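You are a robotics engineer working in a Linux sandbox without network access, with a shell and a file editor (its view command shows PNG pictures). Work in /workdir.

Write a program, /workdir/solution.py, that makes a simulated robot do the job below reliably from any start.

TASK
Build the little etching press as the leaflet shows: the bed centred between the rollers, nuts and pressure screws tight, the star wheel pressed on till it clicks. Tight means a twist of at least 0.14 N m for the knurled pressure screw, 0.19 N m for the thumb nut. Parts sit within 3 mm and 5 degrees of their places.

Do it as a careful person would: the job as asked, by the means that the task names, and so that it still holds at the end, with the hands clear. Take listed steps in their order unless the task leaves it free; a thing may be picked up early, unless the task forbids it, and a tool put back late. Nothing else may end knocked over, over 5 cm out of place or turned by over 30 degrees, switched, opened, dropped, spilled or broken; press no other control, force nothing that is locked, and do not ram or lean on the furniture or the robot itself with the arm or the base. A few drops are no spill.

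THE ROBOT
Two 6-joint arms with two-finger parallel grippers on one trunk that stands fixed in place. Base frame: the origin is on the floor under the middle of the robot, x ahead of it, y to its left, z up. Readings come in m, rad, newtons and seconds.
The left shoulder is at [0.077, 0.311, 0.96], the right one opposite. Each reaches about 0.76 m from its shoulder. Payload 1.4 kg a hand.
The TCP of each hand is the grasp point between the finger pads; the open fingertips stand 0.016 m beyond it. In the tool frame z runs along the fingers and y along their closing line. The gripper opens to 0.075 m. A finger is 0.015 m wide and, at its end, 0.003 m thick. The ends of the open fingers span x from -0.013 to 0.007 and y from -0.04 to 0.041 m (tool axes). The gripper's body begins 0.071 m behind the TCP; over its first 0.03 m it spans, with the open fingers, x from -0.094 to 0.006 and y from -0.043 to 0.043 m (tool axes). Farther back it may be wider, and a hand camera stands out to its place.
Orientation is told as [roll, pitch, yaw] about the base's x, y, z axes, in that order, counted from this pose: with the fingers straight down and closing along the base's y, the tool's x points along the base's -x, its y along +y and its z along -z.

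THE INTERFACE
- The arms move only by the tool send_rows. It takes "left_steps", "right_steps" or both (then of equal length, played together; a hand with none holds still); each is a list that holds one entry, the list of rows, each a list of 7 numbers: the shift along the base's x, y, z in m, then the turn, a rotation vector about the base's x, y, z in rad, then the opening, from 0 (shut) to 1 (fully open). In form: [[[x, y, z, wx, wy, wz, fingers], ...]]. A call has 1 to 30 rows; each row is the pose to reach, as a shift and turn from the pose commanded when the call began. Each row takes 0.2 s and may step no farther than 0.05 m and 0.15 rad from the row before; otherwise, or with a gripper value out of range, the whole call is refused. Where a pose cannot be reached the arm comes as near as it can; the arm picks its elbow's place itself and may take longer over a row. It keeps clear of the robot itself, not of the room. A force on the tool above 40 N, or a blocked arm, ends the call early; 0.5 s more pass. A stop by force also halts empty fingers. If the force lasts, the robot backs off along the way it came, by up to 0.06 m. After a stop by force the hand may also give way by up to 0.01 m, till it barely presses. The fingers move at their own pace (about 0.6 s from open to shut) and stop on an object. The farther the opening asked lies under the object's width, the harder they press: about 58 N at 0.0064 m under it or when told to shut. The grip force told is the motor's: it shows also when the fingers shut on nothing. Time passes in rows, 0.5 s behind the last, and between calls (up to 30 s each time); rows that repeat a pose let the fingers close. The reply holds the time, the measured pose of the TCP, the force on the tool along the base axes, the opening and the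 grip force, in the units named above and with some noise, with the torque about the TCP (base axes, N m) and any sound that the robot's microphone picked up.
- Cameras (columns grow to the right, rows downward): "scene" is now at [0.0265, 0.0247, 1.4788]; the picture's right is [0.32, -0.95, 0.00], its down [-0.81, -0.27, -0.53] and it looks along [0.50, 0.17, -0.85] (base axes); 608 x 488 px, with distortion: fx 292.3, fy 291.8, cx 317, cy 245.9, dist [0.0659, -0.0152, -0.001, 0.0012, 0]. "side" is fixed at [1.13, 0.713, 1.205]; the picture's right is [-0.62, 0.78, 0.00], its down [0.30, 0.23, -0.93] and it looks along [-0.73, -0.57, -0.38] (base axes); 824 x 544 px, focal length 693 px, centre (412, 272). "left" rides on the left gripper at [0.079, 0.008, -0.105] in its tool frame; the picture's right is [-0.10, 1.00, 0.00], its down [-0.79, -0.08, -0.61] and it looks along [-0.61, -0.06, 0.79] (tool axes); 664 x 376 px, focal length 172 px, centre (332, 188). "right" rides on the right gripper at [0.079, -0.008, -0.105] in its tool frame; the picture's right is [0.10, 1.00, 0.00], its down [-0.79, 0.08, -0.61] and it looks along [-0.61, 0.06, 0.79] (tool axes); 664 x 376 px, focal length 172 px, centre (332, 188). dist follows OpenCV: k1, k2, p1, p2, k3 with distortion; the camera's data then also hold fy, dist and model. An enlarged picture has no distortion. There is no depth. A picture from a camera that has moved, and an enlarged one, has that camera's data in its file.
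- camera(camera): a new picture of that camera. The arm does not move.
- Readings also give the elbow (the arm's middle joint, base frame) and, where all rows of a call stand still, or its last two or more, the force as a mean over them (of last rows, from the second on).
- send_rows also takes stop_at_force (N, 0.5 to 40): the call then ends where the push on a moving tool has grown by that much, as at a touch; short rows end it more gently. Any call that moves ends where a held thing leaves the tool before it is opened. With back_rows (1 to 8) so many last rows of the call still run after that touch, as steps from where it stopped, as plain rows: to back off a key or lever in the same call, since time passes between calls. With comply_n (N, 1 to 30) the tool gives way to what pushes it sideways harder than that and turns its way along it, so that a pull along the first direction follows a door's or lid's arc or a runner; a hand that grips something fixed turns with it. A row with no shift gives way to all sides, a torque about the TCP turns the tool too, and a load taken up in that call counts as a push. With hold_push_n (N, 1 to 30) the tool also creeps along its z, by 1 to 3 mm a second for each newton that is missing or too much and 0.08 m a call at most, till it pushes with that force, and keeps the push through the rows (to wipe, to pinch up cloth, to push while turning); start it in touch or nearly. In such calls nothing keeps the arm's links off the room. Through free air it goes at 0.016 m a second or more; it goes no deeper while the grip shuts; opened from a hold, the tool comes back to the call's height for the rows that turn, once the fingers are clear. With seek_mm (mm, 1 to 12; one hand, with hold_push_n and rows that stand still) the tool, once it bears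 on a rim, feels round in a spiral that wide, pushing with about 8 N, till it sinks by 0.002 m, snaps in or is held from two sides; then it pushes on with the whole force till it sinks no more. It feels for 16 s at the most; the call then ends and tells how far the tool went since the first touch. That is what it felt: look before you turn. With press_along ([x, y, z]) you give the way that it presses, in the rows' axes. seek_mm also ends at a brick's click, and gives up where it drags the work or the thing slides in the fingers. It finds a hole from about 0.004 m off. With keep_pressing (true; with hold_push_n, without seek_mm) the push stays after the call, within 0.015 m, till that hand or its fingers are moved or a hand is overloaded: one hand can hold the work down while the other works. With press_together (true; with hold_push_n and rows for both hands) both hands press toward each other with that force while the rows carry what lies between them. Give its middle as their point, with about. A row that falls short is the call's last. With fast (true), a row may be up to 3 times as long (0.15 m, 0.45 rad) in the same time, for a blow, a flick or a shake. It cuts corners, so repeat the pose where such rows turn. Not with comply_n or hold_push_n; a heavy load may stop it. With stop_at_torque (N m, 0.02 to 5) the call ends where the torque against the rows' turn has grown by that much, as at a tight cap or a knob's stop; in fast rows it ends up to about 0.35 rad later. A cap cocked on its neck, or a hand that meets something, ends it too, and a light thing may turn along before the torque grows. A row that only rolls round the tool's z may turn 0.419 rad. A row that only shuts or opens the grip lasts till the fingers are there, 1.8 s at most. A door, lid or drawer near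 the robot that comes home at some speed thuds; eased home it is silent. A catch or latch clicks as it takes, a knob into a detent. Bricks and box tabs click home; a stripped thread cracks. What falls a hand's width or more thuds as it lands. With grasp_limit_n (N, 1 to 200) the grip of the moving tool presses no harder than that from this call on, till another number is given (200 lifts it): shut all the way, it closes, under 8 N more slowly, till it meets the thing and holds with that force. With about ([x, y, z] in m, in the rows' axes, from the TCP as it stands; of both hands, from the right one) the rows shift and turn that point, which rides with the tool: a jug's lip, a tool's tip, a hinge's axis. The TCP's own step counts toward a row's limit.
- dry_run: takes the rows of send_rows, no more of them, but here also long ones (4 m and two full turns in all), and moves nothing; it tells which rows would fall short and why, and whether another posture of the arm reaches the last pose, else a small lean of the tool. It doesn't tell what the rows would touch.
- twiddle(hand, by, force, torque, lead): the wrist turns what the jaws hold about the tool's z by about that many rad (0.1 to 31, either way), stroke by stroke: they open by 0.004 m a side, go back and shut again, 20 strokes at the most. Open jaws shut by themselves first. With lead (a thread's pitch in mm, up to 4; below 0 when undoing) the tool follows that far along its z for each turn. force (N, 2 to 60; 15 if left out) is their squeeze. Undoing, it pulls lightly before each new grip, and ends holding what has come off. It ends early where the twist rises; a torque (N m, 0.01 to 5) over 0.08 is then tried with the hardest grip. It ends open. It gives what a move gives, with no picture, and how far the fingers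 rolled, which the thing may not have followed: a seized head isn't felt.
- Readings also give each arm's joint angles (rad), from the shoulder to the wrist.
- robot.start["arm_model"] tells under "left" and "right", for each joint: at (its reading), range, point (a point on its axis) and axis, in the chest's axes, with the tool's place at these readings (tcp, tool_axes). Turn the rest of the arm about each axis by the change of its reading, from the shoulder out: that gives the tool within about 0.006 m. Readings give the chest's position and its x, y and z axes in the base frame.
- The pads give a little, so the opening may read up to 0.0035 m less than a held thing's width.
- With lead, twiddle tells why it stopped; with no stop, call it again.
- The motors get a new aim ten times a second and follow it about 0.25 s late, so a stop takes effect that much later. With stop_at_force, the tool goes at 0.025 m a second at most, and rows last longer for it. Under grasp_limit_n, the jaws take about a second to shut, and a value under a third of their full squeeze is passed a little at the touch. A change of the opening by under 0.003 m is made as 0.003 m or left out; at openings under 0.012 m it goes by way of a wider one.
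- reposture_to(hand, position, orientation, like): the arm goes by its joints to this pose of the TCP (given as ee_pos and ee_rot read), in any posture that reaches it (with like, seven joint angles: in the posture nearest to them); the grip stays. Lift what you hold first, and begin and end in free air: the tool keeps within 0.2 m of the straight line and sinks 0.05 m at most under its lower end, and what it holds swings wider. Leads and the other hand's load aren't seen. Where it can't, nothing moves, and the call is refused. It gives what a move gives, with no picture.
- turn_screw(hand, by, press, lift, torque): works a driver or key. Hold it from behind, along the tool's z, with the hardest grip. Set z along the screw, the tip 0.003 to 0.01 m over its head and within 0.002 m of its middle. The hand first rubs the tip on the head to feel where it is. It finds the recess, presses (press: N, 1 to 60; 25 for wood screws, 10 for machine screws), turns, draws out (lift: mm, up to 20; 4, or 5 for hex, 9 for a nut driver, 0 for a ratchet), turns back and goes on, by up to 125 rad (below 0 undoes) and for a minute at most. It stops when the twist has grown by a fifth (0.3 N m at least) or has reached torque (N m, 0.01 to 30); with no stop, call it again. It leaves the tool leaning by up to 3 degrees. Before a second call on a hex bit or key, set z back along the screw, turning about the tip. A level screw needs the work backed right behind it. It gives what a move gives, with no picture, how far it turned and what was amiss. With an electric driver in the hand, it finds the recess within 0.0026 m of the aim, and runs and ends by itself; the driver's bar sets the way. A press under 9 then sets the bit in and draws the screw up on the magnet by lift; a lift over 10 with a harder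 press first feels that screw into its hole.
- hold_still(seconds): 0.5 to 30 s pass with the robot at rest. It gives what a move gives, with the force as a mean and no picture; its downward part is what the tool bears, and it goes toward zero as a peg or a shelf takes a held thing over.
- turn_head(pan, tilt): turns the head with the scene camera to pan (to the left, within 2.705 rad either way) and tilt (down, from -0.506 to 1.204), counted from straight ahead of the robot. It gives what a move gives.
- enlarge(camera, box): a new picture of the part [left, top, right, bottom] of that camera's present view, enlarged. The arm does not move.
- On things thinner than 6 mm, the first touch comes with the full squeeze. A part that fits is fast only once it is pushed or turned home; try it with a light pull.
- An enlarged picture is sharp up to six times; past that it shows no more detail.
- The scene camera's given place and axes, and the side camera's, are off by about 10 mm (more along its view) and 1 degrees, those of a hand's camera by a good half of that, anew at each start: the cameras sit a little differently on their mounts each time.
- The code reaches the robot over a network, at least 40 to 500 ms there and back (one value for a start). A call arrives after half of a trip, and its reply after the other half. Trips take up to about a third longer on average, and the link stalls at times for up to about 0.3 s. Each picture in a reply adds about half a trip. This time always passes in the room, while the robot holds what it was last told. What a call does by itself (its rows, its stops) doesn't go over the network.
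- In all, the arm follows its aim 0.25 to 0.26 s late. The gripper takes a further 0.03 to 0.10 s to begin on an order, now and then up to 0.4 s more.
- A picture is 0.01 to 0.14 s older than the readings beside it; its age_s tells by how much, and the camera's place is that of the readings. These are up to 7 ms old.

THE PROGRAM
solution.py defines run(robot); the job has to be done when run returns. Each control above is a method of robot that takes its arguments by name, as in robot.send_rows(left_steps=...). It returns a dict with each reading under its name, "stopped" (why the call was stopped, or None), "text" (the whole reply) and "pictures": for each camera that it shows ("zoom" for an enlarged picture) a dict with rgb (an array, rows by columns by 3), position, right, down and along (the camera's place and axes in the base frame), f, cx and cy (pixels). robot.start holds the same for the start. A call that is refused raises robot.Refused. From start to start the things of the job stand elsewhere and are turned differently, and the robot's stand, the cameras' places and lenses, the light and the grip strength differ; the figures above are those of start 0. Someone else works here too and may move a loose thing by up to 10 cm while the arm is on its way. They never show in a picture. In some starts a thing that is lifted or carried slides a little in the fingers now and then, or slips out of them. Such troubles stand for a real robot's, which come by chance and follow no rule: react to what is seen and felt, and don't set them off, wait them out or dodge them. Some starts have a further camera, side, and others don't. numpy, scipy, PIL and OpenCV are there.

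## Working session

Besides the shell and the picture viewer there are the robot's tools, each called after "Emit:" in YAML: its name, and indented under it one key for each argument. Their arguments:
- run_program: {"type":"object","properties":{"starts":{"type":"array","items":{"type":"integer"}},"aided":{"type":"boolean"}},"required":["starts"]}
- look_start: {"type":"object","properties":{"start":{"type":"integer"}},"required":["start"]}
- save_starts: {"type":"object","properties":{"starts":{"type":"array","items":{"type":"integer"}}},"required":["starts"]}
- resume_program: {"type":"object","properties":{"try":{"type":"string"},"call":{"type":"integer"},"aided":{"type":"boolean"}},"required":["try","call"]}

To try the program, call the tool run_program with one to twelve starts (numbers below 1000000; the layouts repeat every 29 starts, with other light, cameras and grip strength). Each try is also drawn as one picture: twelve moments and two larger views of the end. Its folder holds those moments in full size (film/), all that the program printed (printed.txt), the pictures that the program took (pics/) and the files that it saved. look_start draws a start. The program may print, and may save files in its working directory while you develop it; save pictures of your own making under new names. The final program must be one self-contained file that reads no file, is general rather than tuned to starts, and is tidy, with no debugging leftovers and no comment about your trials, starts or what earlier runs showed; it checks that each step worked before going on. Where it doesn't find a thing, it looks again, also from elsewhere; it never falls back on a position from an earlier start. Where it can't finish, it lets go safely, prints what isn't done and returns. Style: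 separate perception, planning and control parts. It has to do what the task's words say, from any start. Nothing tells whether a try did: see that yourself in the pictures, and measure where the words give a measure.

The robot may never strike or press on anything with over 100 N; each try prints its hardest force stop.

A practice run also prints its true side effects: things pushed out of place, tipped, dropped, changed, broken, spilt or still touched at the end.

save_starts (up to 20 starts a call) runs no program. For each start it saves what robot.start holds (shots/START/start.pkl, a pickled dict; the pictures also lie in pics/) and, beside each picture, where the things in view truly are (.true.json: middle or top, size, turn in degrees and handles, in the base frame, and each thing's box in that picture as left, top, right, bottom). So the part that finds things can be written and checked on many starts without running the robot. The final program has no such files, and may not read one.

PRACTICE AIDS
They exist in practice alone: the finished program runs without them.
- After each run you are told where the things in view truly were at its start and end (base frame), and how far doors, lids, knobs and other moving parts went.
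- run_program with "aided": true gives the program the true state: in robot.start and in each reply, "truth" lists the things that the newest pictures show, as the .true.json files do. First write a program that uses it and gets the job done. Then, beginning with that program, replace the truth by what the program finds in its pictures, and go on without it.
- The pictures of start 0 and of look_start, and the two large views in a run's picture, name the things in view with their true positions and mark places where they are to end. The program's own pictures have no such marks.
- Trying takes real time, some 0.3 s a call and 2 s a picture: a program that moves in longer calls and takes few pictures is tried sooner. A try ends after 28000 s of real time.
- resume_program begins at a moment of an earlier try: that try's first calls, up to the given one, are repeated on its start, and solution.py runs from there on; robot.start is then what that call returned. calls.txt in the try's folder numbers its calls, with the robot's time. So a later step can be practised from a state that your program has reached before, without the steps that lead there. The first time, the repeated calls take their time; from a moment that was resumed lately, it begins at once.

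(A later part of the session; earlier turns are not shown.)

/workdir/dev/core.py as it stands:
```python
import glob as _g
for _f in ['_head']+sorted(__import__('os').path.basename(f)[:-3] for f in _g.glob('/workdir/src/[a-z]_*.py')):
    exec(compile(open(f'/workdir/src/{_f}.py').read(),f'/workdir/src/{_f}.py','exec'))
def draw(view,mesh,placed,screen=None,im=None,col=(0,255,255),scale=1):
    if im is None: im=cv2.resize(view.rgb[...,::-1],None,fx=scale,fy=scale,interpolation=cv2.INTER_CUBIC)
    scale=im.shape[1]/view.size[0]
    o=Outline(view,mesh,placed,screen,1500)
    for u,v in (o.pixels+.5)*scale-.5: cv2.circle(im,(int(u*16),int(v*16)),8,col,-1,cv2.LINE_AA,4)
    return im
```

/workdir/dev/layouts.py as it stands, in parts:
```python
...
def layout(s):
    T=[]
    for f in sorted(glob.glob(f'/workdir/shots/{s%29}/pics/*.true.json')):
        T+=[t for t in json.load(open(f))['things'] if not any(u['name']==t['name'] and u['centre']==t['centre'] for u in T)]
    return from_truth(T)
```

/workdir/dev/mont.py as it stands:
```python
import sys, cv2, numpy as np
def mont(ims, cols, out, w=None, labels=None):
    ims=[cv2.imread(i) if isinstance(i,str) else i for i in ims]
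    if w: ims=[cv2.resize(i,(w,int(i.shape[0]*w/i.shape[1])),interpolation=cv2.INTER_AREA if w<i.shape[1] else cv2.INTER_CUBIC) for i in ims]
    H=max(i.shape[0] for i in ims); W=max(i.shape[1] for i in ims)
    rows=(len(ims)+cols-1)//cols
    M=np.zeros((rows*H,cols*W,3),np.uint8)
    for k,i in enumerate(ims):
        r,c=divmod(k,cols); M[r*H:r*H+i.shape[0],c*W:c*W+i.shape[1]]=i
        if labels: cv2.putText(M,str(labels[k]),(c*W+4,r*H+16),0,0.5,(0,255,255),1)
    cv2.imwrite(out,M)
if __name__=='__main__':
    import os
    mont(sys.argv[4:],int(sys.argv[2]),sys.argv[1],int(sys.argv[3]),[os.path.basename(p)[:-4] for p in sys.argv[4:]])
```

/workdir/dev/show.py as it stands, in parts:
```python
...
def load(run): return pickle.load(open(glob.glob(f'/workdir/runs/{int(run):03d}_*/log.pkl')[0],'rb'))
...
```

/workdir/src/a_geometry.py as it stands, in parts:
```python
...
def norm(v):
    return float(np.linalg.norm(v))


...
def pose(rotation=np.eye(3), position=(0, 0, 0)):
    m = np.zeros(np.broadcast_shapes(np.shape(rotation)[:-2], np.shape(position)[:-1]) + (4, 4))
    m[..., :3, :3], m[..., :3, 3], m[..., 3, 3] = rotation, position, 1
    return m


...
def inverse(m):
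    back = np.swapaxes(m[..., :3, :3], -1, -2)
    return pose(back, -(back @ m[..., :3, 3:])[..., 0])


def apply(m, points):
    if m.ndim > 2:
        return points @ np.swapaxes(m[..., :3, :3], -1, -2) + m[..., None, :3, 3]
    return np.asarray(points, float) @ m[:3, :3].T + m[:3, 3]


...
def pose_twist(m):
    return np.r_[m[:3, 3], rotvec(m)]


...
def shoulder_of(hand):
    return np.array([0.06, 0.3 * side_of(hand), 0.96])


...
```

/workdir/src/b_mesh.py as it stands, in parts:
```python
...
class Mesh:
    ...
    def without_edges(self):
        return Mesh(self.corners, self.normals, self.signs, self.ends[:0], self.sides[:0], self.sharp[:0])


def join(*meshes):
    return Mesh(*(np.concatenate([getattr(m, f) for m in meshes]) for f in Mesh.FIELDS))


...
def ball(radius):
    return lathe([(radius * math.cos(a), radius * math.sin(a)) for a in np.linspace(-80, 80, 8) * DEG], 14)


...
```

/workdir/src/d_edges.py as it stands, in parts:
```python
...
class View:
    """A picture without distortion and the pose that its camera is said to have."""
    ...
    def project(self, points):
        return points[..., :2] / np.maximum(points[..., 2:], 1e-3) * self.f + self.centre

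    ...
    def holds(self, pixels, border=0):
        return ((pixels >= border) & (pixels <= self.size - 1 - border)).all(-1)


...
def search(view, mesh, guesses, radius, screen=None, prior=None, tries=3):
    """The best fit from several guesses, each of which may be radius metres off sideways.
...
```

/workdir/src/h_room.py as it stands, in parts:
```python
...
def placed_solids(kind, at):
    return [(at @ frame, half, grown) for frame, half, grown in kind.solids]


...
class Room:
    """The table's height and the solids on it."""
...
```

View /workdir/dev/v/a.png

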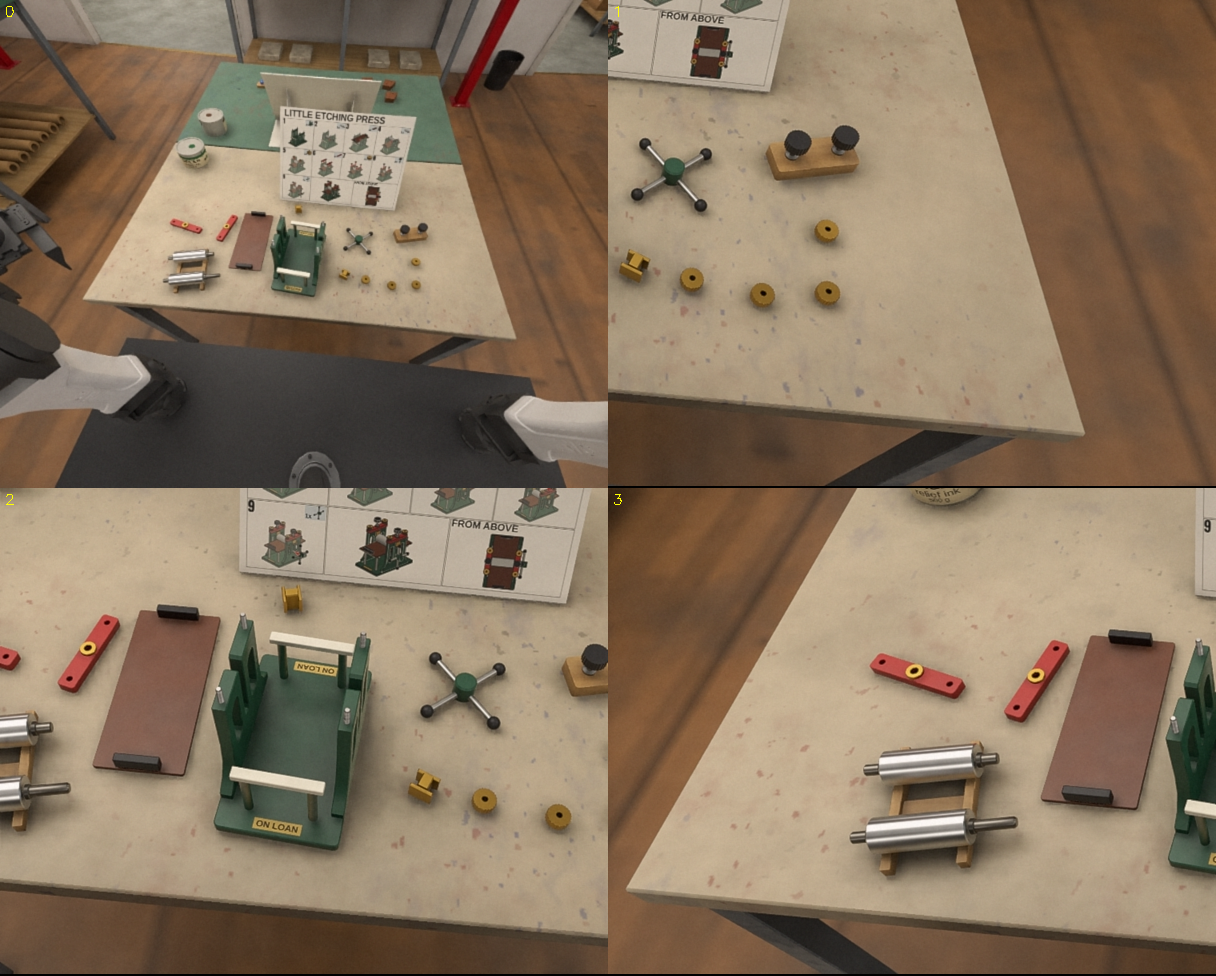

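```bash
cd /workdir/dev && cat > f1.py <<'E'
from layouts import *;import pickle
out={}
for s in (4,5,13,15,18,21,23,26):
    L=pickle.load(open(f'/workdir/runs/015_start{s}/log.pkl','rb'));V=[View(p) for p in L[1:]];lay=layout(s)
    S=[m for k,m in lay if k is STAND][0]
    f=search(V[1],STAND.mesh,[inverse(V[1].told)@S],.04);cam=S@inverse(f.placed)
    print(s,'%.2f'%f.score,np.round(pose_twist(inverse(V[1].told)@cam)*1000))
    tb=np.median(V[1].rgb[100:400].reshape(-1,3),0);print('  table',tb,[np.median(v.rgb[100:350,200:400].reshape(-1,3),0) for v in V])
    probes={STAND:[(60,0,14.5),(-60,0,14.5),(30,59,149.7)],BED:[(0,0,5),(50,20,5)],BRIDGE:[(25,0,11),(-25,0,11)],NUT:[(8,0,15),(-8,0,15)],BLOCK:[(0,0,28)],SCREW:[(0,0,51)],WHEEL:[(0,0,27)],HOLDER:[(0,0,19)],DRIVE_ROLLER:[(0,0,18)]}
    for k,m in lay:
        for v in V:
            pl=inverse(cam)@m
            if k not in probes or not v.holds(v.project(pl[:3,3]),30): continue
            ft=search(v,k.mesh,[pl],.015)
            px=v.project(apply(ft.placed,np.array(probes[k])/1000)).round().astype(int)
            for u,w in px:
                if not v.holds(np.array([u,w]),2): continue
                c=v.rgb[w-1:w+2,u-1:u+2].reshape(-1,3).mean(0);r=np.log((c+5)/(tb+5))
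                out.setdefault(k.name,[]).append([r[0]-r[1],r[2]-r[1],r.mean(),ft.score])
            break
for k,a in out.items():
    a=np.array(a);print(k,len(a));print(np.round(np.percentile(a,[5,25,50,75,95],axis=0).T,2))
E
python f1.py
```

```text
4 0.79 [ 15.  -2.  13.   5. -21.   2.]
  table [202. 187. 165.] [array([206., 191., 167.]), array([145., 113., 100.]), array([232., 215., 189.])]
5 0.83 [  9.  -8.  14.  -3. -10. -19.]
  table [177. 163. 140.] [array([187., 173., 147.]), array([155., 145., 120.]), array([200., 186., 159.])]
13 0.84 [  4.  -7.   6.  -2.   6. -23.]
  table [167. 150. 127.] [array([171., 153., 128.]), array([165., 148., 124.]), array([182., 164., 139.])]
15 0.82 [ -7. -15.   9.  -7.  25.  -5.]
  table [168. 150. 125.] [array([177., 158., 130.]), array([103.,  98.,  80.]), array([189., 168., 141.])]
18 0.81 [-3.  2. -5. -8.  5. 10.]
  table [166. 161. 146.] [array([178., 173., 156.]), array([150., 146., 130.]), array([196., 190., 173.])]
21 0.81 [  7.  -2.   2.  -8. -13.  -2.]
  table [181. 168. 137.] [array([193., 180., 147.]), array([138., 108.,  89.]), array([212., 198., 163.])]
23 0.84 [  7.   9. -12.   5.  -7. -20.]
  table [178. 155. 126.] [array([184., 160., 129.]), array([138., 120.,  93.]), array([202., 175., 144.])]
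26 0.83 [ 2.  6. -5.  2.  6. -1.]
  table [215. 187. 154.] [array([224., 196., 160.]), array([211., 185., 151.]), array([248., 221., 182.])]
stand 24
[[-0.4  -0.37 -0.33 -0.28 -0.26]
 [-0.06 -0.03 -0.02  0.01  0.02]
 [-0.74 -0.67 -0.58 -0.54 -0.5 ]
 [ 0.79  0.81  0.82  0.83  0.84]]
long drive roller 8
[[-0.13 -0.1  -0.08 -0.08 -0.06]
 [ 0.12  0.14  0.16  0.19  0.19]
 [ 0.14  0.33  0.43  0.45  0.49]
 [ 0.76  0.77  0.8   0.84  0.86]]
bed 16
[[ 0.19  0.2   0.22  0.24  0.27]
 [-0.03 -0.02 -0.01  0.01  0.01]
 [-0.46 -0.44 -0.42 -0.39 -0.3 ]
 [ 0.78  0.8   0.81  0.82  0.85]]
bearing block 16
[[-0.08 -0.02  0.12  0.15  0.19]
 [-0.73 -0.67 -0.64 -0.41 -0.26]
 [-0.63 -0.27 -0.05  0.19  0.29]
 [ 0.74  0.76  0.79  0.81  0.83]]
bridge 32
[[ 0.53  0.7   0.79  0.83  0.91]
 [ 0.07  0.07  0.08  0.09  0.1 ]
 [-0.53 -0.46 -0.38 -0.3  -0.19]
 [ 0.7   0.87  0.91  0.92  0.92]]
pressure screw 16
[[-0.06 -0.06 -0.05 -0.05 -0.04]
 [ 0.12  0.13  0.14  0.14  0.15]
 [-1.06 -1.02 -0.97 -0.94 -0.86]
 [ 0.82  0.85  0.86  0.87  0.89]]
thumb nut 64
[[ 0.14  0.15  0.17  0.17  0.18]
 [-0.7  -0.68 -0.67 -0.66 -0.63]
 [-0.59 -0.53 -0.49 -0.4  -0.26]
 [ 0.86  0.89  0.93  0.94  0.95]]
star wheel 8
[[-0.51 -0.49 -0.47 -0.45 -0.44]
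 [-0.09 -0.08 -0.08 -0.08 -0.07]
 [-0.72 -0.72 -0.71 -0.68 -0.65]
 [ 0.69  0.71  0.72  0.74  0.75]]
screw holder 8
[[ 0.15  0.15  0.16  0.16  0.17]
 [-0.29 -0.27 -0.25 -0.24 -0.22]
 [-0.39 -0.37 -0.33 -0.3  -0.29]
 [ 0.79  0.81  0.81  0.82  0.82]]
```

```bash
cd /workdir && cat > src/f_bench.py <<'E'
# ======================================================================================
# Perception: what is on the table
# ======================================================================================
class Thing:
    """A part at a pose. Once it is fitted to the press the pose counts from the stand."""

    def __init__(self, kind, at):
        self.kind, self.at, self.fitted = kind, at, False


class Bench:
    """What is believed to be where."""

    def __init__(self, calibration):
        self.calibration, self.things = calibration, []

    @property
    def stand(self):
        return self.calibration.stand()

    @property
    def table(self):
        return self.stand[2, 3]

    def loose(self, kind):
        return [t for t in self.things if t.kind is kind and not t.fitted]

    def placed(self, without=()):
        """The kind and the pose of everything but the things named."""
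        stand = self.stand
        rest = [(t.kind, stand @ t.at if t.fitted else t.at) for t in self.things if t not in without]
        return rest if STAND in without else [(STAND, stand)] + rest

    def room(self, without=()):
        return Room(self.table, [solid for kind, at in self.placed(without) for solid in placed_solids(kind, at)])

    def screen(self, camera, centre, radius, without=()):
        """In a camera's frame, the meshes that may hide some of a ball."""
        back, sight = inverse(camera), centre - camera[:3, 3]
        meshes = []
        for kind, at in self.placed(without):
            middle = apply(at, kind.middle) - camera[:3, 3]
            share = np.clip(middle @ sight / (sight @ sight), 0, 1)
            if norm(middle - share * sight) < kind.radius + share * radius:
                meshes.append(kind.mesh.without_edges().at(back @ at))
        return meshes


def colour_masks(rgb, table_colour):
    """The pixels of each of the kit's colours, told by how they differ from the table's."""
    red, green, blue = np.log((cv2.GaussianBlur(rgb, (0, 0), 0.8) + 5.0) / (table_colour + 5.0)).transpose(2, 0, 1)
    warm, cool, light = red - green, blue - green, (red + green + blue) / 3
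    return {"green": (warm < -0.18) & (light < -0.2),
            "brown": (warm > 0.12) & (warm < 0.36) & (np.abs(cool) < 0.11) & (light < -0.18),
            "red": (warm > 0.45) & (cool > -0.12),
            "brass": (cool < -0.42) & (warm < 0.35),
            "black": (light < -0.72) & (np.abs(warm) < 0.17) & (cool > 0.03),
            "steel": (cool > 0.085) & (warm < -0.02) & (light > -0.05)}


def within_reach(points):
    return (points[..., 0] > 0.15) & np.any(
        [np.linalg.norm(points[..., :2] - shoulder_of(hand)[:2], axis=-1) < 0.76 for hand in HANDS], 0)


class Shot(View):
    """A view with its camera's best known pose and, in the camera's frame, the meshes that ride before it."""

    def __init__(self, picture, name, calibration, near=()):
        super().__init__(picture)
        self.name, self.near = name, list(near)
        self.camera = calibration.camera(name, self.told)

    def cast(self, pixels, height):
        """Where the pixels' rays meet a level plane."""
        rays = self.rays(pixels) @ self.camera[:3, :3].T
        return self.camera[:3, 3] + rays * (height - self.camera[2, 3]) / np.minimum(rays[..., 2:], -0.02)

    def pixels(self, points):
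        return self.project(apply(inverse(self.camera), points))

    def screen(self, bench, kind, at, without):
        meshes = self.near + bench.screen(self.camera, apply(at, kind.middle), kind.radius, without)
        return join(*meshes) if meshes else None

    def patches(self, table):
        """By colour, the middle pixel and the area in square metres of each patch within the arms' reach."""
        grid = np.stack(np.meshgrid(*map(np.arange, self.size)), -1)
        ground = self.cast(grid, table)
        inside = within_reach(ground)
        if inside.sum() < 100:
            return {}, {}
        lit = self.rgb[inside]
        masks = colour_masks(self.rgb, np.median(lit[lit.sum(1) >= np.median(lit.sum(1))], 0) * 0.96)
        found = {}
        for colour, mask in masks.items():
            joined = cv2.morphologyEx(np.uint8(mask & inside), cv2.MORPH_CLOSE, np.ones((3, 3), np.uint8))
            _, _, stats, middles = cv2.connectedComponentsWithStats(joined)
            ranges = np.linalg.norm(self.cast(middles, table) - self.camera[:3, 3], axis=1)
            found[colour] = list(zip(middles, stats[:, cv2.CC_STAT_AREA] * (ranges / self.f) ** 2))[1:]
        return found, masks
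E
cd dev && cat > f2.py <<'E'
from layouts import *;import pickle
from mont import mont
class Cal0:
    def camera(s,n,t): return t
ims=[]
for s in (4,21,23,26):
    L=pickle.load(open(f'/workdir/runs/015_start{s}/log.pkl','rb'))
    for p in L[1:]:
        v=Shot(p,'scene',Cal0());found,masks=v.patches(.74)
        im=(v.rgb[...,::-1]*.4).astype(np.uint8)
        for c,col in dict(green=(0,255,0),brown=(0,90,200),red=(0,0,255),brass=(0,255,255),black=(255,0,255),steel=(255,255,200)).items():
            im[masks[c]]=col
            for px,a in found[c]:
                if a>5e-5: cv2.putText(im,'%d'%(a*1e6),tuple(px.astype(int)+[8,-8]),0,.55,(255,255,255),1)
        ims.append(im)
mont(ims[::-1],3,'v/a.png',500)
E
python f2.py
```

```text
(no output)
```

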